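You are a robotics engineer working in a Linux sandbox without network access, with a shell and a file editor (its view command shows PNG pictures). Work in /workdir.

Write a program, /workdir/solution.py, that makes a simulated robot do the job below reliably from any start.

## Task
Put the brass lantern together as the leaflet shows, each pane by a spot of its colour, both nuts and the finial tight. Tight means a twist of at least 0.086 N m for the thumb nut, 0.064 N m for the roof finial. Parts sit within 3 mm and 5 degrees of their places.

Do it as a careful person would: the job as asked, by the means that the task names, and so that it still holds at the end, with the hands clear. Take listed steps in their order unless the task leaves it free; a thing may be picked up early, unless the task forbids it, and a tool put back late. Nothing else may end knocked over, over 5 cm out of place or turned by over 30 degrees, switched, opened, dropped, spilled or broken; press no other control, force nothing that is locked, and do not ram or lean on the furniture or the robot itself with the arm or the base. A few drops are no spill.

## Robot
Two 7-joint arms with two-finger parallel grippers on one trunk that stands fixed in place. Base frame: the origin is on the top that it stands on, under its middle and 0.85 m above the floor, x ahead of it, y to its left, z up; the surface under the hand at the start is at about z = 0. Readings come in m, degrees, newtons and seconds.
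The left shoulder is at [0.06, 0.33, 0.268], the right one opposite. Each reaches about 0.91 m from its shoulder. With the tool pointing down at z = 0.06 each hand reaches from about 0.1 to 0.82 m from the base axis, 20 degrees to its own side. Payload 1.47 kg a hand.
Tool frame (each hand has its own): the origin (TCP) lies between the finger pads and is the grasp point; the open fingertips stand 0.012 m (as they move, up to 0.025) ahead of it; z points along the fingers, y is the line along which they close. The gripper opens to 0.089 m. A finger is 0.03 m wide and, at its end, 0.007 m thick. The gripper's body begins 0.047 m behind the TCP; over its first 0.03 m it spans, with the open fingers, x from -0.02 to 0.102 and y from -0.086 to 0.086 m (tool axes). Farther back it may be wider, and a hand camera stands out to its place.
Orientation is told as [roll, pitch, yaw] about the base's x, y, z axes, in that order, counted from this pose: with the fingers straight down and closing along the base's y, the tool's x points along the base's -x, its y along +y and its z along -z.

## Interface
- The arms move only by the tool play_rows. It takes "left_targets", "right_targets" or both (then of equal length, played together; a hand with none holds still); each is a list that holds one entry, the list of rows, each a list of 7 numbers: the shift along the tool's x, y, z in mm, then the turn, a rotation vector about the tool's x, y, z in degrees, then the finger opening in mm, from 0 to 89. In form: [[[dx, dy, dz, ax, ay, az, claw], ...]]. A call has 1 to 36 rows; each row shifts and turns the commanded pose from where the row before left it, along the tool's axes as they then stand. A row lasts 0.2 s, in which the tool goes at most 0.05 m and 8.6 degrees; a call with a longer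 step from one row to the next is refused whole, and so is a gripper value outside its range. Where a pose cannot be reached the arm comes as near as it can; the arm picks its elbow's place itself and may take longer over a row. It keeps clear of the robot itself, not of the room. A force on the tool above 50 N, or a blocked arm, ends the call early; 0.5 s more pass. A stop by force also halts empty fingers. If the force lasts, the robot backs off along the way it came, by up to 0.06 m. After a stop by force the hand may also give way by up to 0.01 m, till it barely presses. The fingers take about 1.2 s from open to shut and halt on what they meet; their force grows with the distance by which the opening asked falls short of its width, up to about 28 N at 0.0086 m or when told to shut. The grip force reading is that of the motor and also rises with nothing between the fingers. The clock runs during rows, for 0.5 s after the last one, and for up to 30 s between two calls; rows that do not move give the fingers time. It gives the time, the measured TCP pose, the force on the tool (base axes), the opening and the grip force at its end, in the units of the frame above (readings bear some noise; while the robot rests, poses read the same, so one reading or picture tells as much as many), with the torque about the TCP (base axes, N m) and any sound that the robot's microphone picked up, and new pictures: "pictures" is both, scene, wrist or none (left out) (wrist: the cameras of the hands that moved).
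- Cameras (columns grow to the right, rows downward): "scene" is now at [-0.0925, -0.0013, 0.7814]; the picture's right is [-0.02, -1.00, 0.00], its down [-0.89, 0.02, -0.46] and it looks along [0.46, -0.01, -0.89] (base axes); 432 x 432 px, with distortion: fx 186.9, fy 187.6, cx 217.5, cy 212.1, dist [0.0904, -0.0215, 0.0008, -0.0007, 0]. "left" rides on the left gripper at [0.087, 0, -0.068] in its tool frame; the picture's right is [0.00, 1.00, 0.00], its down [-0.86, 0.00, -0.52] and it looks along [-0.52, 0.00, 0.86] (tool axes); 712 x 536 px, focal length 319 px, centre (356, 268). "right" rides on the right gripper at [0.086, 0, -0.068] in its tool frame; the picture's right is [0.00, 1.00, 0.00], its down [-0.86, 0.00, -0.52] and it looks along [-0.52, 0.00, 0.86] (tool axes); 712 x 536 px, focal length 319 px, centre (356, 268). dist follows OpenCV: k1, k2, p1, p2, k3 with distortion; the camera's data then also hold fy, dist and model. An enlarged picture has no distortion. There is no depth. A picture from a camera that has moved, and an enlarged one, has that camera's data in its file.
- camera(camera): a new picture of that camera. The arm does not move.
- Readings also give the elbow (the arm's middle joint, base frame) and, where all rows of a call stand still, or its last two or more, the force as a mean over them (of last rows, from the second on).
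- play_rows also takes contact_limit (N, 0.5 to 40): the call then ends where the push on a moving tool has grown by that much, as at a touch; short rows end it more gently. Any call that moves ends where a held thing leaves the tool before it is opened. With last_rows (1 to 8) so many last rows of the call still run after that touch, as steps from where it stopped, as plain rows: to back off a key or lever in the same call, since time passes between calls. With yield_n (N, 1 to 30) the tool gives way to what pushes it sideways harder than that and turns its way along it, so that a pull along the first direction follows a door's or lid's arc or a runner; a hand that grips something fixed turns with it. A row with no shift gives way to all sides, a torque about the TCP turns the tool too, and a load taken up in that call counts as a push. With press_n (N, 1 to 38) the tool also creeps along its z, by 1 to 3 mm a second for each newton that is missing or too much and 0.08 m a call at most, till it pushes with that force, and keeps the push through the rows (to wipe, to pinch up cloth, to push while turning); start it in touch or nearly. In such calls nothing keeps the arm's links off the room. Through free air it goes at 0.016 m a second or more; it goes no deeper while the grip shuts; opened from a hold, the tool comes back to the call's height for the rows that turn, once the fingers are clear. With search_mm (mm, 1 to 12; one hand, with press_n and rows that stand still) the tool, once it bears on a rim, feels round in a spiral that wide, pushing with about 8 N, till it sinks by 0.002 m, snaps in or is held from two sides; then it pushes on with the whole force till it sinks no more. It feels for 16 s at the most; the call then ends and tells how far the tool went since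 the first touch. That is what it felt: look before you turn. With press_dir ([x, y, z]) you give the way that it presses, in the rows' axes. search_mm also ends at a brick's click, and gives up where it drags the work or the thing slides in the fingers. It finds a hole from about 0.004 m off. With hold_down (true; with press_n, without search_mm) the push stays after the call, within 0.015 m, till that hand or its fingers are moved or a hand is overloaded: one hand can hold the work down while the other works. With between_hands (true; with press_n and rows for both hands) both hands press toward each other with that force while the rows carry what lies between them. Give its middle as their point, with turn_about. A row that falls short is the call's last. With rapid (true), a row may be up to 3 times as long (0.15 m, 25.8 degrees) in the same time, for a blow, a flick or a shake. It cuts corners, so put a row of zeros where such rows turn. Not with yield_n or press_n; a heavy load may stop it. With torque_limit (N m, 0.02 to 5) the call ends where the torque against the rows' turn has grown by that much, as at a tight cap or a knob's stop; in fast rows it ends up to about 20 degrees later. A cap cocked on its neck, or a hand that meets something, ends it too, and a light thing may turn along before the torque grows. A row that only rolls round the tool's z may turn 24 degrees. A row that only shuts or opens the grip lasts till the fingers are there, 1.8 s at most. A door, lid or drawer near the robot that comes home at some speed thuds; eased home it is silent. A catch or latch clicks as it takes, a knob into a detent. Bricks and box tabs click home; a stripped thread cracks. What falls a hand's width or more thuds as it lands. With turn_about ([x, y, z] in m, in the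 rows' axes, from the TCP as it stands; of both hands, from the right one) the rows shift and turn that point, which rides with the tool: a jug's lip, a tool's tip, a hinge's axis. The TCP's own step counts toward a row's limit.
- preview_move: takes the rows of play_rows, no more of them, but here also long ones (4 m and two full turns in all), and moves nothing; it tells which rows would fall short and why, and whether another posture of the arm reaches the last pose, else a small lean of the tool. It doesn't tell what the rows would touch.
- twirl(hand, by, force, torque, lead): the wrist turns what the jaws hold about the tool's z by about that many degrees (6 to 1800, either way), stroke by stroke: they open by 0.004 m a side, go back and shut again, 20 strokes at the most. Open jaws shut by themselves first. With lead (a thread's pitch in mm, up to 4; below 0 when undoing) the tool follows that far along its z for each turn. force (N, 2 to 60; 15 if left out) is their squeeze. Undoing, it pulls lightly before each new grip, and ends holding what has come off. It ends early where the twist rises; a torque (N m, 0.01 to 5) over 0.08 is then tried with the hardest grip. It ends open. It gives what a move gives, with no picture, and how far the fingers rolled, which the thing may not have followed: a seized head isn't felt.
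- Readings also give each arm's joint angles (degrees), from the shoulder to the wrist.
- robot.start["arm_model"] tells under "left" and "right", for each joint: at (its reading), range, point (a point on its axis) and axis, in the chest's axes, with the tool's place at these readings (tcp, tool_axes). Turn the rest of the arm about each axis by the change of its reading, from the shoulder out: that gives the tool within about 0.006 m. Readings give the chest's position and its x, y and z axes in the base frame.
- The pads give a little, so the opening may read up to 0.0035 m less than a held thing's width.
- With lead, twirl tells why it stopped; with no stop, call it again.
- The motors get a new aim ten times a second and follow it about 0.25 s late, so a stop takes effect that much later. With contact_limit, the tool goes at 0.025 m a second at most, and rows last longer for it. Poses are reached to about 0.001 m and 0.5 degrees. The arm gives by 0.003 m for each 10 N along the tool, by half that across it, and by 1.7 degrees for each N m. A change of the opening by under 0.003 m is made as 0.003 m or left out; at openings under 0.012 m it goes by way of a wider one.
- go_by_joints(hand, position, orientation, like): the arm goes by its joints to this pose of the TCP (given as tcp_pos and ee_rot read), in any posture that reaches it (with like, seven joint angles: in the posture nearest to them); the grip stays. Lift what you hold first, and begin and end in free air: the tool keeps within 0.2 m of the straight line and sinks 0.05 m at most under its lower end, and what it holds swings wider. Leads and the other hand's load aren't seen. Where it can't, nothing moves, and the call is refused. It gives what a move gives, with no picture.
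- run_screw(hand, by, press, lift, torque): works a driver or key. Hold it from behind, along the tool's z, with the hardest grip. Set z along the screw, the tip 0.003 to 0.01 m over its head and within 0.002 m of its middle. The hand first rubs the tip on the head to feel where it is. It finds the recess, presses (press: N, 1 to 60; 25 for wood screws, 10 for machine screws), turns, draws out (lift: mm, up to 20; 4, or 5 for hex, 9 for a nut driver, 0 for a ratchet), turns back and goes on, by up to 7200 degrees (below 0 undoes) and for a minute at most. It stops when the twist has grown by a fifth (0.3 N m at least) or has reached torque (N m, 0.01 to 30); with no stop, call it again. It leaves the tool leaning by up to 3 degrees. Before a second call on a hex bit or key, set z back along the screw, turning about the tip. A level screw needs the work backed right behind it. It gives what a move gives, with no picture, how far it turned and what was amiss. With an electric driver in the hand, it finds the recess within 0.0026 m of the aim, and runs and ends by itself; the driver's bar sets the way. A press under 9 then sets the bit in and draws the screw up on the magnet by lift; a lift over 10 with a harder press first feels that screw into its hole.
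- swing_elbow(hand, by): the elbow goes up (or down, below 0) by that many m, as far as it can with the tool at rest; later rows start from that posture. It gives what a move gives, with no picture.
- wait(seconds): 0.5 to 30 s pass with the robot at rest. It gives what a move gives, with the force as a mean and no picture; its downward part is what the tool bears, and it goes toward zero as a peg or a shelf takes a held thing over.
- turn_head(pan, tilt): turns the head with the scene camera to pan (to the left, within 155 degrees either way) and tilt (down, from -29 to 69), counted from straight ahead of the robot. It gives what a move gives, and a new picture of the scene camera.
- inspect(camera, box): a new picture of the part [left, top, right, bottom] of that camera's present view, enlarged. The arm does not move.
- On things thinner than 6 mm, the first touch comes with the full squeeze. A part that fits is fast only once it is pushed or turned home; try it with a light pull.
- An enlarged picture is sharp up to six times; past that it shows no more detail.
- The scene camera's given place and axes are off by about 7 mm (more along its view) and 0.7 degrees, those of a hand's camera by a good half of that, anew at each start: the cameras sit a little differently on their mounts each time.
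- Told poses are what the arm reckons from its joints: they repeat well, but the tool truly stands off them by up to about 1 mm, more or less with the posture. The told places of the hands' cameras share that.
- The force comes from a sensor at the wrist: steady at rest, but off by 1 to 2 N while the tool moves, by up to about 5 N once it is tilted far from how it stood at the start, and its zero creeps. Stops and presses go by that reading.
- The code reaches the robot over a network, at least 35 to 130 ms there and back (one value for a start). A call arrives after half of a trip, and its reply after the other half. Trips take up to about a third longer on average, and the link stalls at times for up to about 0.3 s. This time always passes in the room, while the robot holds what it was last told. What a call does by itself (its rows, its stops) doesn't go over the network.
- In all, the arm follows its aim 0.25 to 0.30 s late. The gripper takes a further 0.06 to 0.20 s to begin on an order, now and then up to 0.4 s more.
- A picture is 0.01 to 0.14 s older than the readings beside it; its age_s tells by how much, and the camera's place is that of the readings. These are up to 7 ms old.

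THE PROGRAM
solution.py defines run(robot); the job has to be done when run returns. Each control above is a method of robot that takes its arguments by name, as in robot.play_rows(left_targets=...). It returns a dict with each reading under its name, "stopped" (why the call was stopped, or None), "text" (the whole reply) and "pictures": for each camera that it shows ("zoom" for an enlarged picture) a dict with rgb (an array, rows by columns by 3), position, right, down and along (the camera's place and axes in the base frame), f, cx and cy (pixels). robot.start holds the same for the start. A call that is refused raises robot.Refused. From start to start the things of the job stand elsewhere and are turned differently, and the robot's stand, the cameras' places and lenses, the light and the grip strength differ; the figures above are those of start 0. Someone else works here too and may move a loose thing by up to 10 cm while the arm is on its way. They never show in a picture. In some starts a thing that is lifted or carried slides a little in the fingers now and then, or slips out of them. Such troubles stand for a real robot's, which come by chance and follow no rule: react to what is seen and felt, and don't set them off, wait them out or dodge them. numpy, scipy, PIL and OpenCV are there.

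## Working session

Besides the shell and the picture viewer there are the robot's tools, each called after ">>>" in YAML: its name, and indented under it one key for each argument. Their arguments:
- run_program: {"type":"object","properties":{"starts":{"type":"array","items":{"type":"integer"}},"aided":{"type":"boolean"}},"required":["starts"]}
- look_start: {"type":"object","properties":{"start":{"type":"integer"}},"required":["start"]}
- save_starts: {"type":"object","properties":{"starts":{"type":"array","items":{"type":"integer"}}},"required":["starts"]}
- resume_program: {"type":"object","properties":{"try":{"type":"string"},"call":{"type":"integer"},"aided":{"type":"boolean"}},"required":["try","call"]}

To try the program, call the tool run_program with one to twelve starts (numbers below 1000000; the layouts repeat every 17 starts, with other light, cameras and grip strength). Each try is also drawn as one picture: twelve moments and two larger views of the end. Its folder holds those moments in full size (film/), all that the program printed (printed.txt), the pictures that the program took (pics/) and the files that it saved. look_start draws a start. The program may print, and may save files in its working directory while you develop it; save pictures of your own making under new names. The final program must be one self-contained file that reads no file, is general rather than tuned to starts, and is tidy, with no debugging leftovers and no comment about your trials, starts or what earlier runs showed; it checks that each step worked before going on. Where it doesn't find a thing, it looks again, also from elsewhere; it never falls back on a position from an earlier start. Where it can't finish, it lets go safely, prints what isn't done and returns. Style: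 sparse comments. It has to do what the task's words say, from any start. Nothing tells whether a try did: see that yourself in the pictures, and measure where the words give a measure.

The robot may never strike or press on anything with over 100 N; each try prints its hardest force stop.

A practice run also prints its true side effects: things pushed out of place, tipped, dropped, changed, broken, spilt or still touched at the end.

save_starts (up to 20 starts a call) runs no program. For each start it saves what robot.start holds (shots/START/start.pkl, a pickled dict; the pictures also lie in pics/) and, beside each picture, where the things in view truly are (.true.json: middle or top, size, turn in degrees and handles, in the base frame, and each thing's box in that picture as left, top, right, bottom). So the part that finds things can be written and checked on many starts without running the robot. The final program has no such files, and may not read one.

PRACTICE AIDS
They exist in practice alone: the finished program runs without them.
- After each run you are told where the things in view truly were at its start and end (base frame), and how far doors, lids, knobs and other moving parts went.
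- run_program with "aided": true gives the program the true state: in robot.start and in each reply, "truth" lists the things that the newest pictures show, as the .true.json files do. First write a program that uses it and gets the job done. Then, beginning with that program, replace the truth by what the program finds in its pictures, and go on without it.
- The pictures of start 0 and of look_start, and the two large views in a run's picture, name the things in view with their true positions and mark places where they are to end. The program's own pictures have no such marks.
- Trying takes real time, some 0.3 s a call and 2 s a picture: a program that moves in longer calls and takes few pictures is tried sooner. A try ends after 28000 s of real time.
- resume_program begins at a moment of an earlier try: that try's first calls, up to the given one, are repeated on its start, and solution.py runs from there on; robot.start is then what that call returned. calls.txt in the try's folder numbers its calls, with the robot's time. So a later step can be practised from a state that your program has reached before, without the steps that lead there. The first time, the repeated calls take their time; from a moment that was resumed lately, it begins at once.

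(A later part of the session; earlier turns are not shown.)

>>> run_program:
  starts: [1,3,4,5,7,9,11,13]

```text
start 1: the program ran to its end; ended at 504 s after 235 calls; force stops 0; side effects: none; picture: runs/027_start1/film.png
truly, at the start (base frame, m): lantern base middle [0.34, -0.098, 0.075], turned -15.0 degrees; candle cup middle [0.204, 0.039, 0.024], turned -91.0 degrees; short candle middle [0.26, 0.321, 0.025], turned 74.0 degrees; lantern column middle [0.203, 0.245, 0.05], turned -91.0 degrees; lantern column middle [0.202, 0.2, 0.05], turned -91.0 degrees; lantern column middle [0.201, 0.155, 0.05], turned -91.0 degrees; lantern column middle [0.253, 0.244, 0.05], turned -91.0 degrees; lantern column middle [0.252, 0.199, 0.05], turned -91.0 degrees; lantern column middle [0.251, 0.154, 0.05], turned -91.0 degrees; slotted crown middle [0.325, 0.087, 0.024], turned -91.0 degrees; red pane middle [0.184, -0.295, 0.059], turned -91.0 degrees; green pane middle [0.226, -0.221, 0.059], turned -91.0 degrees; blue pane middle [0.264, -0.297, 0.059], turned -91.0 degrees; red pane middle [0.266, -0.222, 0.059], turned -91.0 degrees; green pane middle [0.224, -0.296, 0.059], turned -91.0 degrees; blue pane middle [0.186, -0.22, 0.059], turned -91.0 degrees
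truly, at the end (base frame, m): lantern base middle [0.282, -0.093, 0.075], turned -15.0 degrees; candle cup middle [0.283, -0.094, 0.04], turned 128.0 degrees; short candle middle [0.284, -0.094, 0.057], turned 3.0 degrees; lantern column middle [0.203, 0.245, 0.05], turned -91.0 degrees; lantern column middle [0.202, 0.2, 0.05], turned -91.0 degrees; lantern column middle [0.201, 0.155, 0.05], turned -91.0 degrees; lantern column middle [0.253, 0.244, 0.05], turned -91.0 degrees; lantern column middle [0.329, -0.046, 0.066], turned -8.0 degrees; lantern column middle [0.265, -0.03, 0.066], turned -100.0 degrees; slotted crown middle [0.325, 0.087, 0.024], turned -91.0 degrees; red pane middle [0.184, -0.295, 0.059], turned -91.0 degrees; green pane middle [0.226, -0.221, 0.059], turned -91.0 degrees; blue pane middle [0.264, -0.297, 0.059], turned -91.0 degrees; red pane middle [0.266, -0.222, 0.059], turned -91.0 degrees; green pane middle [0.224, -0.296, 0.059], turned -91.0 degrees; blue pane middle [0.186, -0.22, 0.059], turned -91.0 degrees
148 [-0.3000 0.1000 -0.7000] #16
143/286 lantern base [0.2827 -0.0932 0.0120] d [-0.1 -0.2 -0.2 0.0 0.0 -0.0] 0.6764 #17
145/294 lowered False [0.3 -0.3 -1.0 -0.1 0.2 0.2] 
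S147 147/297 plan seat column right -73.69 105.4 tilt 0.0001146 
152/310 short {'stopped': None, 't': 309.6, 'right hand out of reach, approached as far as the arm can': 'row 1 (row 1: the arm would meet the other arm; short by 0.003 m and 0.0 degrees)', "right joints allow a turn about the tool's z of": [210.0, 0.0]} 
setback: the arm fell short
164/336 search [] 
S164 164/336 plan seat column right -73.69 105.4 tilt 0.0001146 
168/348 short {'stopped': None, 't': 348.3, 'right hand out of reach, approached as far as the arm can': 'row 1 (row 1: the arm would meet the other arm; short by 0.005 m and 0.0 degrees)', "right joints allow a turn about the tool's z of": [210.0, 0.0]} 
setback: the arm fell short
180/376 search [] 
S180 180/376 plan seat column right -73.69 105.4 tilt 0.0001146 
184/386 short {'stopped': None, 't': 386.3, 'right hand out of reach, approached as far as the arm can': 'row 1 (row 1: the arm would meet the other arm; short by 0.005 m and 0.0 degrees)', "right joints allow a turn about the tool's z of": [210.0, 0.0]} 
setback: the arm fell short
196/411 search [] 
S196 196/411 plan seat column right -73.69 105.4 tilt 0.0001146 
200/422 short {'stopped': None, 't': 422.5, 'right hand out of reach, approached as far as the arm can': 'row 1 (row 1: the arm would meet the other arm; short by 0.005 m and 0.0 degrees)', "right joints allow a turn about the tool's z of": [210.0, 0.0]} 
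setback: the arm fell short
213/449 search [] 
S213 213/449 plan seat column right -73.69 105.4 tilt 0.0001146 
217/461 short {'stopped': None, 't': 461.2, 'right hand out of reach, approached as far as the arm can': 'row 1 (row 1: the arm would meet the other arm; short by 0.005 m and 0.0 degrees)', "right joints allow a turn about the tool's z of": [210.0, 0.0]} 
setback: the arm fell short
229/486 search [] 
S229 229/486 plan seat column right -73.69 105.4 tilt 0.0001146 
233/499 short {'stopped': None, 't': 499.2, 'right hand out of reach, approached as far as the arm can': 'row 1 (row 1: the arm would meet the other arm; short by 0.005 m and 0.0 degrees)', "right joints allow a turn about the tool's z of": [210.0, 0.0]} 
setback: the arm fell short
not done: column, column, column, column, crown, red pane, blue pane, green pane, green pane, blue pane, red pane, roof, nut, nut, finial

start 3: the program ran to its end; ended at 820 s after 407 calls; force stops 0; side effects: none; picture: runs/027_start3/film.png
truly, at the start (base frame, m): lantern base middle [0.292, 0.065, 0.075], turned -90.0 degrees; candle cup middle [0.16, 0.195, 0.019], turned -152.0 degrees; short candle middle [0.217, 0.468, 0.011], turned 180.0 degrees; lantern column middle [0.207, 0.395, 0.05], turned -90.0 degrees; lantern column middle [0.207, 0.35, 0.05], turned -90.0 degrees; lantern column middle [0.207, 0.305, 0.05], turned -90.0 degrees; lantern column middle [0.257, 0.395, 0.05], turned -90.0 degrees; lantern column middle [0.257, 0.35, 0.05], turned -90.0 degrees; lantern column middle [0.257, 0.305, 0.05], turned -90.0 degrees; slotted crown middle [0.332, 0.24, 0.024], turned -90.0 degrees; red pane middle [0.198, -0.145, 0.059], turned -90.0 degrees; green pane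 middle [0.238, -0.07, 0.059], turned -90.0 degrees; blue pane middle [0.278, -0.145, 0.059], turned -90.0 degrees; red pane middle [0.278, -0.07, 0.059], turned -90.0 degrees; green pane middle [0.238, -0.145, 0.059], turned -90.0 degrees; blue pane middle [0.198, -0.07, 0.059], turned -90.0 degrees
truly, at the end (base frame, m): lantern base middle [0.291, 0.065, 0.075], turned -91.0 degrees; candle cup middle [0.291, 0.065, 0.04], turned -84.0 degrees; short candle middle [0.291, 0.064, 0.057], turned -91.0 degrees; lantern column middle [0.29, -0.001, 0.066], turned -175.0 degrees; lantern column middle [0.291, 0.131, 0.066], turned -165.0 degrees; lantern column middle [0.235, 0.099, 0.066], turned -149.0 degrees; lantern column middle [0.233, 0.033, 0.066], turned -175.0 degrees; lantern column middle [0.348, 0.031, 0.066], turned 121.0 degrees; lantern column middle [0.349, 0.097, 0.066], turned 97.0 degrees; slotted crown middle [0.32, 0.245, 0.024], turned -89.0 degrees; red pane middle [0.197, -0.145, 0.059], turned -90.0 degrees; green pane middle [0.237, -0.07, 0.059], turned -90.0 degrees; blue pane middle [0.277, -0.145, 0.059], turned -90.0 degrees; red pane middle [0.277, -0.07, 0.059], turned -90.0 degrees; green pane middle [0.237, -0.145, 0.059], turned -90.0 degrees; blue pane middle [0.197, -0.07, 0.059], turned -90.0 degrees
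782 0.0141 [-0.1000 -0.1000 0.0000] #36
301/630 lantern base [0.2922 0.0647 0.0121] d [-0.2 0.3 0.0 0.0 -0.0 -0.1] 0.624 #37
303/639 lowered False [-8.7 0.8 -17.7 -0.0 0.1 -0.1] 
309/646 hold column [0.1 -0.9 -1.0 0.5 -0.1 -0.1] 0.7816 0.0141 [-0.1000 -0.5000 0.1000] #38
311/647 lantern base [0.2919 0.0647 0.0120] d [-0.0 0.3 -0.1 0.0 0.0 -0.1] 0.6148 #39
313/654 lowered False [-20.1 0.9 -42.8 0.2 0.4 0.1] 
319/660 hold column [0.5 -0.7 -0.8 0.5 0.0 -0.1] 0.7907 0.0141 [0.0000 -0.6000 0.2000] #40
321/661 lantern base [0.2916 0.0647 0.0118] d [0.1 0.3 -0.2 0.0 -0.0 -0.2] 0.625 #41
323/668 lowered False [-17.5 0.8 -35.2 0.0 0.2 0.1] 
329/674 hold column [1.2 -0.9 -0.3 0.2 -0.4 0.0] 0.7754 0.0134 [-0.1000 -0.5000 0.1000] #42
331/676 lantern base [0.2917 0.0648 0.0117] d [0.0 -0.0 -0.1 -0.0 -0.0 -0.1] 0.6314 #43
333/683 lowered False [-18.4 -0.0 -40.9 0.1 -0.2 0.0] 
339/689 hold column [1.1 -1.0 -0.4 0.3 -0.3 0.1] 0.7873 0.0134 [-0.1000 -0.6000 0.4000] #44
341/690 lantern base [0.2915 0.0647 0.0118] d [-0.1 0.2 0.1 0.0 0.0 -0.1] 0.6072 #45
344/701 lowered False [-0.7 0.9 0.1 0.1 -0.1 -0.0] 
S346 346/704 plan seat column left 147.4 89.31 tilt 25 
352/719 sight column [0.2073 0.3050 0.0495] d [-0.0002 0.0008 -0.0005] tilt 0.1717 0.8378 0.8352 #46
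355/724 grip column 0.0144 [0.0 0.1 1.2 0.2 0.0 0.0] 
361/733 hold column [-0.1 -0.9 -1.0 -0.6 -0.3 0.2] 0.7381 0.0144 [0.0000 -0.7000 0.2000] #47
363/734 lantern base [0.2911 0.0647 0.0118] d [-0.0 0.3 -0.0 0.1 -0.0 0.0] 0.6403 #48
365/742 lowered False [-0.1 -0.5 0.0 -0.0 0.1 -0.3] 
S367 367/745 plan seat column left -167.6 119.3 tilt 25 
374/761 sight column [0.2071 0.3501 0.0496] d [-0.0002 0.0007 -0.0000] tilt 0.1727 0.8832 0.8605 #49
377/766 grip column 0.0144 [0.2 -0.1 -0.1 -0.0 -0.2 -0.1] 
383/773 hold column [0.2 -1.1 -0.3 -0.5 -0.1 0.0] 0.8334 0.0144 [-0.3000 -0.7000 0.5000] #50
385/774 lantern base [0.2916 0.0644 0.0122] d [-0.3 -0.5 0.4 -0.0 0.0 0.2] 0.6335 #51
388/786 lowered False [-0.5 -0.5 0.1 -0.2 -0.1 0.0] 
S390 390/789 plan seat crown right -89.93 -30.41 tilt 0.0001146 
399/807 sight crown [0.3318 0.2405 0.0246] d [-0.0008 0.0013 -0.0005] tilt 0.08499 0.7334 0.8757 #52
402/813 grip crown 0.0208 [-0.6 -0.4 0.1 -0.0 0.1 -0.0] 
404/815   stop play_rows stopped in row 5 (right hand): the held thing left the tool; the commanded pose is now the measured one 
setback: the part slipped out of the fingers
not done: crown, red pane, green pane, blue pane, blue pane, green pane, red pane, roof, nut, nut, finial

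start 4: the program ran to its end; ended at 235 s after 111 calls; force stops 0; side effects: lantern cup is still touched; picture: runs/027_start4/film.png
truly, at the start (base frame, m): lantern base middle [0.292, 0.015, 0.075], turned -90.0 degrees; candle cup middle [0.159, 0.267, 0.018], turned -148.0 degrees; short candle middle [0.216, 0.211, 0.037], turned 39.0 degrees; lantern column middle [0.207, 0.345, 0.05], turned -90.0 degrees; lantern column middle [0.207, 0.3, 0.05], turned -90.0 degrees; lantern column middle [0.207, 0.255, 0.05], turned -90.0 degrees; lantern column middle [0.257, 0.345, 0.05], turned -90.0 degrees; lantern column middle [0.257, 0.3, 0.05], turned -90.0 degrees; lantern column middle [0.257, 0.255, 0.05], turned -90.0 degrees; slotted crown middle [0.332, 0.19, 0.024], turned -90.0 degrees; red pane middle [0.198, -0.195, 0.059], turned -90.0 degrees; green pane middle [0.238, -0.12, 0.059], turned -90.0 degrees; blue pane middle [0.278, -0.195, 0.059], turned -90.0 degrees; red pane middle [0.278, -0.12, 0.059], turned -90.0 degrees; green pane middle [0.238, -0.195, 0.059], turned -90.0 degrees; blue pane middle [0.198, -0.12, 0.059], turned -90.0 degrees
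truly, at the end (base frame, m): lantern base middle [0.292, 0.015, 0.075], turned -90.0 degrees; candle cup middle [0.172, 0.257, 0.062], turned -148.0 degrees; short candle middle [0.216, 0.211, 0.037], turned 39.0 degrees; lantern column middle [0.207, 0.345, 0.05], turned -90.0 degrees; lantern column middle [0.342, 0.339, 0.05], turned 38.0 degrees; lantern column middle [0.222, 0.12, 0.05], turned -100.0 degrees; lantern column middle [0.257, 0.345, 0.05], turned -90.0 degrees; lantern column middle [0.257, 0.255, 0.05], turned -90.0 degrees; slotted crown middle [0.332, 0.19, 0.024], turned -90.0 degrees; red pane middle [0.198, -0.195, 0.059], turned -90.0 degrees; green pane middle [0.238, -0.12, 0.059], turned -90.0 degrees; blue pane middle [0.278, -0.195, 0.059], turned -90.0 degrees; red pane middle [0.278, -0.12, 0.059], turned -90.0 degrees; green pane middle [0.238, -0.195, 0.059], turned -90.0 degrees; blue pane middle [0.198, -0.12, 0.059], turned -90.0 degrees; lantern roof middle [0.291, -0.379, 0.046], turned -176.0 degrees
7 grip cup 0.034 [0.1 0.1 1.2 0.2 -0.3 0.0] 
104/229 short {'stopped': None, 't': 229.0, 'right hand out of reach, approached as far as the arm can': 'row 2 (row 2: the arm would meet the other arm; short by 0.028 m and 0.0 degrees)', "right joints allow a turn about the tool's z of": [10.0, -110.0]} 
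setback: the arm fell short
105/230 short {'stopped': None, 't': 229.8, 'right hand out of reach, approached as far as the arm can': 'row 1 (row 1: the arm would meet the other arm; short by 0.029 m and 0.0 degrees)', "right joints allow a turn about the tool's z of": [10.0, -110.0]} 
setback: the arm fell short
106/231 short {'stopped': None, 't': 230.7, 'right hand out of reach, approached as far as the arm can': 'row 1 (row 1: the arm would meet the other arm; short by 0.029 m and 0.0 degrees)', "right joints allow a turn about the tool's z of": [10.0, -110.0]} 
setback: the arm fell short
107/232 short {'stopped': None, 't': 231.5, 'right hand out of reach, approached as far as the arm can': 'row 1 (row 1: the arm would meet the other arm; short by 0.029 m and 0.0 degrees)', "right joints allow a turn about the tool's z of": [10.0, -110.0]} 
setback: the arm fell short
108/232 short {'stopped': None, 't': 232.4, 'right hand out of reach, approached as far as the arm can': 'row 1 (row 1: the arm would meet the other arm; short by 0.029 m and 0.0 degrees)', "right joints allow a turn about the tool's z of": [10.0, -110.0]} 
setback: the arm fell short
109/233 short {'stopped': None, 't': 233.2, 'right hand out of reach, approached as far as the arm can': 'row 1 (row 1: the arm would meet the other arm; short by 0.029 m and 0.0 degrees)', "right joints allow a turn about the tool's z of": [10.0, -110.0]} 
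setback: the arm fell short
110/234 short {'stopped': None, 't': 234.0, 'right hand out of reach, approached as far as the arm can': 'row 1 (row 1: the arm would meet the other arm; short by 0.029 m and 0.0 degrees)', "right joints allow a turn about the tool's z of": [10.0, -110.0]} 
setback: the arm fell short
111/235 short {'stopped': None, 't': 234.9, 'right hand out of reach, approached as far as the arm can': 'row 1 (row 1: the arm would meet the other arm; short by 0.027 m and 0.0 degrees)', "right joints allow a turn about the tool's z of": [10.0, -110.0]} 
setback: the arm fell short
not done: cup, candle, column, column, column, column, column, column, crown, red pane, green pane, blue pane, blue pane, green pane, red pane, roof, nut, nut, finial

start 5: the program ran to its end; ended at 1018 s after 628 calls; force stops 0; side effects: none; picture: runs/027_start5/film.png
truly, at the start (base frame, m): lantern base middle [0.292, 0.015, 0.075], turned -90.0 degrees; candle cup middle [0.212, 0.14, 0.024], turned -90.0 degrees; short candle middle [0.291, 0.314, 0.037], turned -169.0 degrees; lantern column middle [0.207, 0.345, 0.05], turned -90.0 degrees; lantern column middle [0.207, 0.3, 0.05], turned -90.0 degrees; lantern column middle [0.207, 0.255, 0.05], turned -90.0 degrees; lantern column middle [0.257, 0.345, 0.05], turned -90.0 degrees; lantern column middle [0.257, 0.3, 0.05], turned -90.0 degrees; lantern column middle [0.257, 0.255, 0.05], turned -90.0 degrees; slotted crown middle [0.332, 0.19, 0.024], turned -90.0 degrees; red pane middle [0.198, -0.195, 0.059], turned -90.0 degrees; green pane middle [0.238, -0.12, 0.059], turned -90.0 degrees; blue pane middle [0.278, -0.195, 0.059], turned -90.0 degrees; red pane middle [0.278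, -0.12, 0.059], turned -90.0 degrees; green pane middle [0.238, -0.195, 0.059], turned -90.0 degrees; blue pane middle [0.198, -0.12, 0.059], turned -90.0 degrees
truly, at the end (base frame, m): lantern base middle [0.292, 0.015, 0.075], turned -90.0 degrees; candle cup middle [0.292, 0.016, 0.04], turned 98.0 degrees; short candle middle [0.293, 0.017, 0.057], turned 99.0 degrees; lantern column middle [0.207, 0.345, 0.05], turned -90.0 degrees; lantern column middle [0.207, 0.301, 0.05], turned -97.0 degrees; lantern column middle [0.292, 0.081, 0.066], turned -125.0 degrees; lantern column middle [0.349, 0.048, 0.066], turned 73.0 degrees; lantern column middle [0.235, 0.048, 0.066], turned 36.0 degrees; lantern column middle [0.235, -0.018, 0.066], turned -145.0 degrees; slotted crown middle [0.332, 0.19, 0.024], turned -90.0 degrees; red pane middle [0.197, -0.195, 0.059], turned -90.0 degrees; green pane middle [0.237, -0.12, 0.059], turned -90.0 degrees; blue pane middle [0.277, -0.195, 0.059], turned -90.0 degrees; red pane middle [0.277, -0.12, 0.059], turned -90.0 degrees; green pane middle [0.237, -0.195, 0.059], turned -90.0 degrees; blue pane middle [0.197, -0.12, 0.059], turned -90.0 degrees
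] #70
509/846 lantern base [0.2913 0.0158 0.0121] d [0.2 0.1 -0.1 0.0 0.0 0.1] 0.5433 #71
511/852 lowered False [-29.8 0.1 -69.1 0.0 -0.2 0.2] 
517/857 hold column [1.2 0.7 -1.5 -0.2 -1.2 -0.5] 0.8018 0.0139 [0.3000 0.8000 -0.1000] #72
519/858 lantern base [0.2914 0.0157 0.0120] d [-0.1 -0.0 -0.1 0.0 0.0 -0.0] 0.5465 #73
521/863 lowered False [-29.6 -0.3 -69.3 0.0 -0.0 0.1] 
setback: the column does not go in
527/873 hold column [0.6 0.1 -1.4 -0.3 -1.4 -0.6] 0.8363 0.0139 [-0.1 0.2 -1.0] #74
529/877 lowered False [0.3 0.2 -0.9 -0.0 0.1 0.1] 
544/900 search [('column', None)] 
S544 544/900 plan seat column left 149.8 119.9 tilt 25 
552/923 sight column [0.2058 0.3013 0.0495] d [0.0001 -0.0002 0.0001] tilt 0.111 0.8279 0.8278 #75
555/928 grip column 0.0136 [-0.0 0.1 0.2 -0.2 -0.2 0.0] 
561/934 hold column [0.9 0.7 -0.6 0.3 -0.1 -0.1] 0.8075 0.0136 [0.3000 0.2000 -0.5000] #76
563/935 lantern base [0.2913 0.0158 0.0121] d [0.1 0.1 0.1 0.1 -0.0 0.0] 0.5536 #77
565/940 lowered False [-31.5 -0.0 -68.1 0.3 -0.1 -0.0] 
571/945 hold column [0.8 0.8 -0.9 0.1 -0.1 -0.1] 0.7912 0.0136 [0.2000 0.4000 -0.1000] #78
573/946 lantern base [0.2913 0.0157 0.0117] d [-0.1 -0.0 -0.4 0.0 0.0 0.1] 0.5468 #79
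575/951 lowered False [-31.5 -0.0 -68.6 -0.1 -0.1 0.2] 
581/956 hold column [0.6 0.8 -1.2 0.1 -0.3 -0.1] 0.796 0.0136 [0.5000 0.0000 -0.1000] #80
583/957 lantern base [0.2913 0.0158 0.0120] d [0.1 -0.0 0.3 -0.0 0.0 0.0] 0.5258 #81
585/962 lowered False [-31.5 0.2 -68.9 0.0 0.2 0.1] 
591/967 hold column [0.8 1.0 -1.3 -0.0 -0.1 -0.1] 0.7957 0.0136 [0.5000 0.2000 -0.2000] #82
593/968 lantern base [0.2914 0.0157 0.0123] d [-0.2 -0.0 0.3 -0.0 -0.0 -0.1] 0.5422 #83
595/974 lowered False [-32.0 -0.4 -68.3 0.0 -0.0 0.0] 
601/979 hold column [0.6 0.7 -1.1 -0.1 -0.1 -0.1] 0.8063 0.0136 [0.6000 0.8000 -0.7000] #84
603/980 lantern base [0.2916 0.0156 0.0124] d [-0.0 -0.2 0.1 0.0 0.0 -0.0] 0.5322 #85
605/985 lowered False [-31.5 -0.9 -68.3 0.0 -0.0 -0.1] 
611/990 hold column [0.8 0.6 -1.1 -0.1 -0.1 -0.1] 0.7913 0.0136 [0.4000 0.0000 0.0000] #86
613/991 lantern base [0.2915 0.0159 0.0122] d [0.3 0.1 -0.2 0.0 -0.1 0.0] 0.5281 #87
615/996 lowered False [-31.8 -0.3 -68.1 -0.1 0.0 -0.1] 
setback: the column does not go in
621/1006 hold column [0.6 0.3 -1.0 -0.1 -0.3 -0.1] 0.8438 0.0136 [0.2000 0.2000 -0.2000] #88
623/1010 lowered False [-0.0 -0.2 -0.6 -0.1 0.1 0.1] 
not done: column, column, column, crown, red pane, green pane, blue pane, blue pane, green pane, red pane, roof, nut, nut, finial

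start 7: the program ran to its end; ended at 2024 s after 763 calls; force stops 0; side effects: none; picture: runs/027_start7/film.png
truly, at the start (base frame, m): lantern base middle [0.406, 0.01, 0.075], turned -90.0 degrees; candle cup middle [0.271, -0.025, 0.024], turned -130.0 degrees; short candle middle [0.31, 0.311, 0.037], turned 43.0 degrees; lantern column middle [0.202, 0.35, 0.05], turned -90.0 degrees; lantern column middle [0.203, 0.305, 0.05], turned -90.0 degrees; lantern column middle [0.203, 0.26, 0.05], turned -90.0 degrees; lantern column middle [0.252, 0.35, 0.05], turned -90.0 degrees; lantern column middle [0.253, 0.305, 0.05], turned -90.0 degrees; lantern column middle [0.253, 0.26, 0.05], turned -90.0 degrees; slotted crown middle [0.328, 0.195, 0.024], turned -90.0 degrees; red pane middle [0.195, -0.19, 0.059], turned -90.0 degrees; green pane middle [0.235, -0.115, 0.059], turned -90.0 degrees; blue pane middle [0.275, -0.19, 0.059], turned -90.0 degrees; red pane middle [0.275, -0.115, 0.059], turned -90.0 degrees; green pane middle [0.235, -0.19, 0.059], turned -90.0 degrees; blue pane middle [0.195, -0.115, 0.059], turned -90.0 degrees
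truly, at the end (base frame, m): lantern base middle [0.29, 0.013, 0.075], turned -91.0 degrees; candle cup middle [0.29, 0.013, 0.04], turned 142.0 degrees; short candle middle [0.291, 0.012, 0.057], turned -142.0 degrees; lantern column middle [0.233, 0.047, 0.065], turned -145.0 degrees; lantern column middle [0.232, -0.019, 0.065], turned -142.0 degrees; slotted crown middle [0.29, 0.013, 0.107], turned -91.0 degrees; red pane middle [0.233, 0.015, 0.075], turned -91.0 degrees; lantern roof middle [0.291, 0.013, 0.148], turned 89.0 degrees; thumb nut middle [0.289, -0.053, 0.138], turned 43.0 degrees; thumb nut middle [0.291, 0.079, 0.138], turned -172.0 degrees; roof finial middle [0.291, 0.013, 0.198], turned -119.0 degrees; lantern leaflet middle [0.511, 0.539, 0.133], turned -90.0 degrees; coffee bean cup middle [0.41, -0.73, 0.05], turned 90.0 degrees; orange half middle [0.378, -0.609, 0.019], turned 82.0 degrees; orange half middle [0.293, -0.609, 0.019], turned 85.0 degrees; orange middle [0.251, -0.7, 0.036]
finial [0.2002 -0.2789 0.0263] d [-0.0003 0.0004 -0.0000] tilt 90.1 0.6934 0.9329 #92
685/1698 plan move finial right None [-0.4246 0.2613 -0.8669] [0.3214 -0.2644 0.0264] [-0.0 -1.0 0.0] 
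691/1724 sight finial [0.2001 -0.2789 0.0265] d [-0.0000 -0.0000 0.0002] tilt 90.27 0.7203 0.7606 #93
694/1730 grip finial 0.0284 [-0.2 0.1 0.2 0.2 0.0 0.0] 
701/1746 hold finial [1.9 0.5 2.7 -0.2 -1.3 -0.2] 0.6344 0.0284 [-1.1 2.0 -1.4] #94
703/1749 lowered False [-0.3 0.1 -0.4 -0.2 -0.1 -0.0] 
S705 708/1758 sight finial [0.3213 -0.2888 0.0263] d [-0.0001 -0.0020 -0.0002] tilt 89.83 0.7534 0.946 #95
710/1762 sight finial [0.3217 -0.2888 0.0264] d [0.0004 -0.0000 0.0001] tilt 89.86 0.7633 0.9328 #96
710/1762 plan move finial right 35 [-0.0039 0.5716 -0.8205] [0.3313 -0.2767 0.0120] [0.0 0.0 1.0] 
717/1783 sight finial [0.3215 -0.2888 0.0265] d [-0.0002 0.0000 0.0001] tilt 89.76 0.7254 0.8597 #97
720/1789 grip finial 0.0284 [0.4 -0.2 0.1 -0.1 0.4 0.0] 
727/1805 hold finial [-1.4 0.1 -0.3 -0.0 -0.4 0.0] 0.5339 0.0284 [-1.0 1.2 -1.0] #98
729/1808 lowered False [0.8 -0.5 0.3 0.0 -0.3 -0.1] 
S731 731/1812 plan seat finial right 60 -150.6 tilt 0.0001146 
737/1825 sight finial [0.3323 -0.2778 0.0344] d [0.0011 -0.0011 0.0000] tilt 0.5015 0.6601 0.9504 #99
740/1830 grip finial 0.0287 [-0.0 0.2 0.6 0.1 -0.0 0.0] 
746/1838 hold finial [-0.0 0.6 0.0 -0.2 -0.0 -0.0] 0.5406 0.0287 [-1.2 1.1 -1.5] #100
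748/1840 lantern roof [0.2910 0.0130 0.1116] d [0.5 -0.0 -0.6 0.1 0.1 -0.2] 0.5441 #101
749/1840 stud [0.0966 0.0412 0.0094] 0.7155 #102
751/1844 lowered False [-0.6 -0.1 0.9 0.0 0.1 -0.2] 
752/1850   stop play_rows stopped in row 5 (right hand): it sank and bears again, or is held from two sides; the commanded pose is now the measured one 
752/1850 feel [-1.0 0.1 0.9 0.2 0.8 -0.5] [-0.0003 -0.0003 0] 
755/1914 twirl [0.2899 0.0135 0.2147] 0.0423 {'stopped': None, 't': 1914.0, 'hardest press of base, trunk or arm so far': '57 N', 'stops so far': 2, 'fingers rolled': 900.0, 'strokes': 7} 
756/1977 twirl [0.2899 0.0137 0.2122] 0.0423 {'stopped': None, 't': 1977.0, 'hardest press of base, trunk or arm so far': '57 N', 'stops so far': 2, 'fingers rolled': 900.0, 'strokes': 7} 
757/2014 twirl [0.2907 0.0140 0.2116] 0.0423 {'stopped': 'the twist at the wrist rose to the torque asked for', 't': 2014.2, 'hardest press of base, trunk or arm so far': '57 N', 'stops so far': 2, 'fingers rolled': 359.0, 'strokes': 5} 
760/2017 tight [0.0576 -0.7729 -0.0491] 0.5266 #103
S760 the lantern is together

start 9: the program ran to its end; ended at 1135 s after 572 calls; force stops 1, the hardest at 50 N; side effects: none; picture: runs/027_start9/film.png
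truly, at the start (base frame, m): lantern base middle [0.224, 0.023, 0.075], turned -176.0 degrees; candle cup middle [0.443, -0.136, 0.016], turned 96.0 degrees; short candle middle [0.212, 0.2, 0.037], turned -90.0 degrees; lantern column middle [0.207, 0.345, 0.05], turned -90.0 degrees; lantern column middle [0.207, 0.3, 0.05], turned -90.0 degrees; lantern column middle [0.207, 0.255, 0.05], turned -90.0 degrees; lantern column middle [0.257, 0.345, 0.05], turned -90.0 degrees; lantern column middle [0.257, 0.3, 0.05], turned -90.0 degrees; lantern column middle [0.257, 0.255, 0.05], turned -90.0 degrees; slotted crown middle [0.332, 0.19, 0.024], turned -90.0 degrees; red pane middle [0.198, -0.195, 0.059], turned -90.0 degrees; green pane middle [0.238, -0.12, 0.059], turned -90.0 degrees; blue pane middle [0.278, -0.195, 0.059], turned -90.0 degrees; red pane middle [0.278, -0.12, 0.059], turned -90.0 degrees; green pane middle [0.238, -0.195, 0.059], turned -90.0 degrees; blue pane middle [0.198, -0.12, 0.059], turned -90.0 degrees
truly, at the end (base frame, m): lantern base middle [0.293, 0.007, 0.075], turned -176.0 degrees; candle cup middle [0.293, 0.007, 0.04], turned -169.0 degrees; lantern column middle [0.264, -0.051, 0.066], turned -139.0 degrees; lantern column middle [0.33, -0.047, 0.066], turned -50.0 degrees; slotted crown middle [0.294, 0.007, 0.107], turned -116.0 degrees; red pane middle [0.297, -0.05, 0.075], turned -176.0 degrees; green pane middle [0.243, 0.032, 0.075], turned -116.0 degrees; blue pane middle [0.246, -0.026, 0.075], turned -56.0 degrees; lantern roof middle [0.295, 0.008, 0.148], turned -176.0 degrees; thumb nut middle [0.242, 0.329, 0.025], turned 75.0 degrees; thumb nut middle [0.31, -0.183, 0.022], turned -84.0 degrees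; roof finial middle [0.214, -0.349, 0.027], turned 100.0 degrees; lantern leaflet middle [0.511, 0.538, 0.133], turned -90.0 degrees; orange half middle [0.378, -0.61, 0.019], turned 82.0 degrees; coffee bean cup middle [0.41, -0.73, 0.05], turned 90.0 degrees; orange half middle [0.293, -0.609, 0.019], turned 85.0 degrees
-0.2 0.1 0.0 -0.1] 0.6047 #59
459/914 lowered False [-1.0 0.7 -0.2 0.1 0.0 0.1] 
S461 461/918 plan seat green pane left 89.87 63.31 tilt 0.0001146 
470/937 marks 2 [0.0000 0.3598] 
470/937 sight green pane [0.2382 -0.1946 0.0585] d [0.0000 -0.0014 0.0000] tilt 0.71 0.584 0.7465 #60
473/942 grip green pane 0.0043 [-0.3 -0.3 0.3 0.1 0.1 0.0] 
479/949 marks 3 [0.2 -0.3 1.5] 
479/949 hold green pane [0.3 0.8 0.1 -0.3 -1.1 -0.0] 0.5878 0.0043 [0.1000 -0.3000 -0.1000] #61
481/951 lantern crown [0.2950 0.0084 0.1035] d [1.7 1.3 -0.3 -0.1 -0.0 0.5] 0.6712 #62
483/959 lowered False [-0.7 -0.4 -1.4 -0.1 -0.0 0.1] 
S485 485/962 plan seat red pane left 90.63 3.804 tilt 10 
491/972 marks 2 [-0.5230 -0.1935] 
491/972 sight red pane [0.1977 -0.1946 0.0585] d [-0.0004 -0.0012 -0.0000] tilt 0.8908 0.5739 0.8381 #63
494/977 grip red pane 0.0043 [0.1 -0.1 0.5 -0.0 0.2 -0.3] 
500/985 marks 2 [-0.7264 0.7237] 
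500/985 hold red pane [0.7 1.6 0.4 0.6 -0.9 -0.5] 0.5373 0.0043 [-0.1000 0.2000 -0.3000] #64
502/987 lantern crown [0.2948 0.0082 0.1033] d [-0.1 -0.2 -0.2 -0.0 -0.0 -0.1] 0.6615 #65
504/995 lowered False [1.5 0.2 -0.8 -0.2 -0.1 -0.1] 
S506 506/998 plan seat roof right -93.98 -131.4 tilt 0.0001146 
514/1014 sight roof [0.4090 -0.3327 0.0464] d [0.0002 -0.0008 -0.0005] tilt 6.525 0.7287 0.9199 #66
517/1020 grip roof 0.0216 [-0.1 0.2 -0.8 -0.1 -0.2 0.1] 
521/1026 lantern crown [0.2943 0.0072 0.1033] d [-0.6 -0.9 0.1 0.0 0.0 -0.1] 0.6771 #67
523/1029 hold roof [0.0 -0.2 1.4 0.1 0.0 -0.1] 0.5824 0.0216 [-0.1 -0.2 -1.5] #68
525/1034 lowered False [0.4 -0.3 -0.3 0.2 -0.0 -0.1] 
S527 532/1045 sight nut [0.3441 0.3386 0.0230] d [-0.0005 -0.0006 0.0006] tilt 87.01 0.7492 0.8268 #69
534/1050 sight nut [0.3440 0.3387 0.0228] d [-0.0000 0.0001 -0.0002] tilt 87.01 0.7581 0.9539 #70
534/1050 plan move nut left 15 [-0.0010 -0.2081 -0.9781] [0.3345 0.3392 0.0155] [0.0594 -0.3368 0.9397] 
540/1065 sight nut [0.3439 0.3387 0.0227] d [-0.0001 0.0000 -0.0001] tilt 87.06 0.76 0.9366 #71
543/1071 grip nut 0.02 [0.3 0.6 0.9 0.0 0.2 0.0] 
549/1087 hold nut [-2.5 -0.5 -1.6 0.4 -0.6 0.9] 0.7079 0.02 [0.0000 -0.3000 -0.2000] #72
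551/1090 lowered False [-0.2 -0.0 -0.1 0.1 0.2 0.1] 
S553 553/1093 plan seat nut left 40 -161.4 tilt 0.0001146 
559/1106 sight nut [0.3331 0.3424 0.0253] d [-0.0014 0.0032 0.0003] tilt 1.377 0.01622 0 #73
setback: the nut is not where it was
570/1127 search [('nut', ([0.244, 0.331, 0.024], 0, 152))] 
S570 setback: there is no way to take the nut
not done: nut, nut, finial

start 11: the program ran to its end; ended at 1677 s after 690 calls; force stops 0; side effects: none; picture: runs/027_start11/film.png
truly, at the start (base frame, m): lantern base middle [0.428, -0.003, 0.073], turned -111.0 degrees; candle cup middle [0.263, 0.058, 0.024], turned -9.0 degrees; short candle middle [0.32, 0.363, 0.037], turned -19.0 degrees; lantern column middle [0.207, 0.345, 0.05], turned -90.0 degrees; lantern column middle [0.207, 0.3, 0.05], turned -90.0 degrees; lantern column middle [0.207, 0.255, 0.05], turned -90.0 degrees; lantern column middle [0.257, 0.345, 0.05], turned -90.0 degrees; lantern column middle [0.257, 0.3, 0.05], turned -90.0 degrees; lantern column middle [0.257, 0.255, 0.05], turned -90.0 degrees; slotted crown middle [0.332, 0.19, 0.024], turned -90.0 degrees; red pane middle [0.198, -0.195, 0.059], turned -90.0 degrees; green pane middle [0.238, -0.12, 0.059], turned -90.0 degrees; blue pane middle [0.278, -0.195, 0.059], turned -90.0 degrees; red pane middle [0.278, -0.12, 0.059], turned -90.0 degrees; green pane middle [0.238, -0.195, 0.059], turned -90.0 degrees; blue pane middle [0.198, -0.12, 0.059], turned -90.0 degrees
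truly, at the end (base frame, m): lantern base middle [0.3, 0.011, 0.075], turned -117.0 degrees; candle cup middle [0.299, 0.01, 0.04], turned -173.0 degrees; short candle middle [0.299, 0.01, 0.057], turned 161.0 degrees; lantern column middle [0.269, -0.047, 0.065], turned -94.0 degrees; lantern column middle [0.264, 0.066, 0.065], turned -111.0 degrees; lantern column middle [0.234, 0.008, 0.065], turned -103.0 degrees; slotted crown middle [0.3, 0.011, 0.107], turned -117.0 degrees; blue pane middle [0.249, 0.036, 0.075], turned 63.0 degrees; red pane middle [0.251, -0.019, 0.075], turned -57.0 degrees; lantern roof middle [0.3, 0.011, 0.148], turned 63.0 degrees; thumb nut middle [0.269, -0.048, 0.138], turned -152.0 degrees; thumb nut middle [0.33, 0.07, 0.138], turned 8.0 degrees; roof finial middle [0.127, -0.235, 0.015], turned -47.0 degrees; lantern leaflet middle [0.511, 0.539, 0.133], turned -90.0 degrees; coffee bean cup middle [0.41, -0.73, 0.05], turned 90.0 degrees; orange half middle [0.378, -0.609, 0.019], turned 82.0 degrees
0.3689 0.9272] 
600/1346 sight nut [0.3570 -0.1793 0.0226] d [0.0001 -0.0001 -0.0003] tilt 86.93 0.7189 0.9638 #74
603/1352 grip nut 0.0205 [0.6 0.5 -0.8 -0.1 0.0 0.1] 
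609/1366 hold nut [-0.6 -0.1 -0.2 0.0 -0.4 0.5] 0.5874 0.0205 [-0.1000 -0.7000 0.5000] #75
611/1370 lowered False [0.2 0.1 -0.2 -0.0 -0.1 0.1] 
S613 613/1373 plan seat nut right -35 -103.4 tilt 0.0001146 
619/1390 sight nut [0.3417 -0.2927 0.0252] d [0.0002 -0.0007 0.0002] tilt 0.5207 0.6578 0.9358 #76
622/1396 grip nut 0.0205 [-0.2 -0.5 0.4 0.0 0.1 0.0] 
628/1406 hold nut [0.1 -0.0 -1.0 0.4 -0.5 0.0] 0.5309 0.0205 [-0.2000 -0.5000 0.4000] #77
630/1407 lantern roof [0.2990 0.0087 0.1117] d [-0.6 0.9 -0.0 0.0 -0.1 0.4] 0.5331 #78
631/1407 stud [-0.2 1.1 0.0] 0.6265 #79
633/1410 lowered False [-0.5 0.3 -0.3 0.1 0.1 0.0] 
634/1428 feel [0.6 1.2 0.3 0.0 1.4 0.4] [0.0012 0.0008 -0.0005] 
635/1429 short {'stopped': None, 't': 1428.9, "right joints allow a turn about the tool's z of": [190.0, -150.0]} 
setback: the arm fell short
640/1441 hold nut [-0.4 -0.4 -1.2 0.0 3.6 0.1] 0.5044 0.0201 [-0.2000 -0.4000 0.5000] #80
642/1445 lowered False [-0.4 0.3 -0.5 0.1 -0.1 -0.1] 
656/1471 search [] 
S656 656/1471 plan seat nut right -43.37 -118 tilt 0.0001146 
661/1484 sight nut [0.3419 -0.2932 0.0252] d [0.0002 -0.0004 -0.0000] tilt 0.3088 0.7238 0.9407 #81
664/1489 grip nut 0.0208 [-0.1 -0.0 1.2 -0.2 0.0 -0.3] 
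670/1499 hold nut [-0.3 -0.5 -1.2 0.2 0.1 0.1] 0.6034 0.0208 [0.0000 -0.4000 0.4000] #82
672/1500 lantern roof [0.2990 0.0107 0.1118] d [1.7 0.9 0.1 -0.0 -0.1 0.6] 0.6108 #83
673/1500 stud [0.0289 0.8663 0.0342] 0.7106 #84
675/1504 lowered False [0.2 0.3 -5.2 -0.0 0.1 0.1] 
676/1506   stop play_rows stopped in row 5 (right hand): it sank and bears again, or is held from two sides; the commanded pose is now the measured one 
676/1506 feel [-0.3 0.0 0.6 0.2 -0.0 0.1] [-0.0008 -0.0009 -0.0052] 
679/1569 twirl [0.3292 0.0686 0.1594] 0.0307 {'stopped': None, 't': 1568.6, 'fingers rolled': 900.0, 'strokes': 7} 
680/1629 twirl [0.3301 0.0699 0.1574] 0.0307 {'stopped': None, 't': 1629.3, 'fingers rolled': 900.0, 'strokes': 7} 
681/1666 twirl [0.3300 0.0699 0.1567] 0.0307 {'stopped': 'the twist at the wrist rose to the torque asked for', 't': 1665.9, 'fingers rolled': 381.0, 'strokes': 5} 
684/1668 tight [-0.7323 0.0863 0.1602] 0.5896 #85
S684 687/1672 sight finial [0.1257 -0.2346 0.0143] d [0.0004 -0.0006 -0.0001] tilt 89.83 0.6727 0.8896 #86
setback: it found no way there; nothing moved
not done: finial

start 13: the program ran to its end; ended at 1348 s after 600 calls; force stops 0; side effects: none; picture: runs/027_start13/film.png
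truly, at the start (base frame, m): lantern base middle [0.229, -0.11, 0.075], turned -2.0 degrees; candle cup middle [0.407, -0.124, 0.024], turned -78.0 degrees; short candle middle [0.306, 0.321, 0.011], turned -180.0 degrees; lantern column middle [0.207, 0.245, 0.05], turned -90.0 degrees; lantern column middle [0.207, 0.2, 0.05], turned -90.0 degrees; lantern column middle [0.207, 0.155, 0.05], turned -90.0 degrees; lantern column middle [0.257, 0.245, 0.05], turned -90.0 degrees; lantern column middle [0.257, 0.2, 0.05], turned -90.0 degrees; lantern column middle [0.257, 0.155, 0.05], turned -90.0 degrees; slotted crown middle [0.332, 0.09, 0.024], turned -90.0 degrees; red pane middle [0.198, -0.295, 0.059], turned -90.0 degrees; green pane middle [0.238, -0.22, 0.059], turned -90.0 degrees; blue pane middle [0.278, -0.295, 0.059], turned -90.0 degrees; red pane middle [0.278, -0.22, 0.059], turned -90.0 degrees; green pane middle [0.238, -0.295, 0.059], turned -90.0 degrees; blue pane middle [0.198, -0.22, 0.059], turned -90.0 degrees
truly, at the end (base frame, m): lantern base middle [0.291, -0.09, 0.075], turned -1.0 degrees; candle cup middle [0.292, -0.09, 0.04], turned -73.0 degrees; lantern column middle [0.225, -0.088, 0.065], turned -9.0 degrees; lantern column middle [0.256, -0.146, 0.066], turned -88.0 degrees; lantern column middle [0.26, -0.032, 0.066], turned -62.0 degrees; slotted crown middle [0.291, -0.09, 0.107], turned 178.0 degrees; green pane middle [0.242, -0.059, 0.075], turned -121.0 degrees; blue pane middle [0.241, -0.116, 0.075], turned -61.0 degrees; lantern roof middle [0.291, -0.089, 0.148], turned -2.0 degrees; thumb nut middle [0.225, -0.088, 0.138], turned 152.0 degrees; thumb nut middle [0.225, 0.06, 0.025], turned 70.0 degrees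; roof finial middle [0.193, -0.436, 0.027], turned -94.0 degrees; orange half middle [0.38, -0.624, 0.019], turned 88.0 degrees; orange half middle [0.295, -0.625, 0.019], turned 84.0 degrees; dough ball middle [0.32, 0.699, 0.017]; lantern leaflet middle [0.511, 0.439, 0.133], turned -90.0 degrees
548/1104 grip nut 0.0207 [0.6 -0.3 0.5 0.1 0.0 -0.1] 
554/1114 hold nut [0.2 0.1 -0.7 -0.4 -0.4 0.0] 0.6393 0.0207 [0.5 1.0 -0.3] #68
556/1115 lantern roof [0.2913 -0.0884 0.1113] d [0.4 -1.2 -0.5 -0.1 0.1 -0.2] 0.602 #69
557/1115 stud [-0.4 -1.0 0.0] 0.7332 #70
559/1119 lowered False [0.2 0.0 -0.5 0.2 -0.1 -0.2] 
560/1123   stop play_rows stopped in row 5 (right hand): it sank and bears again, or is held from two sides; the commanded pose is now the measured one 
560/1123 feel [0.5 -0.0 -0.4 -0.1 -0.7 -0.0] [-0.0003 -0.0001 -0.0001] 
563/1177 twirl [0.2254 -0.0879 0.1607] 0.0318 {'stopped': None, 't': 1176.9, 'fingers rolled': 900.0, 'strokes': 6} 
564/1238 twirl [0.2252 -0.0881 0.1585] 0.0318 {'stopped': None, 't': 1238.2, 'fingers rolled': 900.0, 'strokes': 7} 
565/1276 twirl [0.2247 -0.0879 0.1565] 0.0318 {'stopped': 'the twist at the wrist rose to the torque asked for', 't': 1276.0, 'fingers rolled': 406.0, 'strokes': 5} 
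568/1279 tight [0.1769 0.0036 -0.1826] 0.7199 #71
S568 571/1285 sight nut [0.3873 -0.2505 0.0230] d [-0.0005 0.0000 0.0003] tilt 86.78 0.8577 0.9264 #72
573/1291 sight nut [0.3872 -0.2507 0.0228] d [-0.0002 -0.0002 -0.0002] tilt 86.83 0.8134 0.8875 #73
573/1291 plan move nut right 10 [0.0709 -0.2266 -0.9714] [0.2230 0.0605 0.0159] [-0.2507 -0.2784 0.9272] 
579/1308 sight nut [0.3874 -0.2507 0.0225] d [0.0003 -0.0000 -0.0003] tilt 86.76 0.8006 0.9623 #74
582/1314 grip nut 0.0207 [0.5 -0.4 -0.6 0.1 -0.2 -0.0] 
589/1330 hold nut [-0.6 0.4 1.0 0.1 -1.1 -0.1] 0.6652 0.0207 [0.2 1.5 -0.9] #75
591/1334 lowered False [-0.6 -0.3 -0.8 0.0 -0.2 0.2] 
S593 593/1337 plan seat nut right -132 -1.605 tilt 0.0001146 
595/1340 short {'stopped': None, 't': 1340.5, 'right hand out of reach, approached as far as the arm can': 'row 6 (row 6: the arm is stretched; short by 0.03 m and 0.0 degrees)', "right joints allow a turn about the tool's z of": [340.0, -20.0]} 
setback: the arm fell short
596/1342 short {'stopped': None, 't': 1341.5, 'right hand out of reach, approached as far as the arm can': 'row 1 (row 1: the arm is stretched; short by 0.021 m and 0.0 degrees)', "right joints allow a turn about the tool's z of": [340.0, -30.0]} 
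setback: the arm fell short
597/1342 short {'stopped': None, 't': 1342.4, 'right hand out of reach, approached as far as the arm can': 'row 1 (row 1: the arm is stretched; short by 0.019 m and 0.0 degrees)', "right joints allow a turn about the tool's z of": [340.0, -30.0]} 
setback: the arm fell short
not done: nut, finial
```

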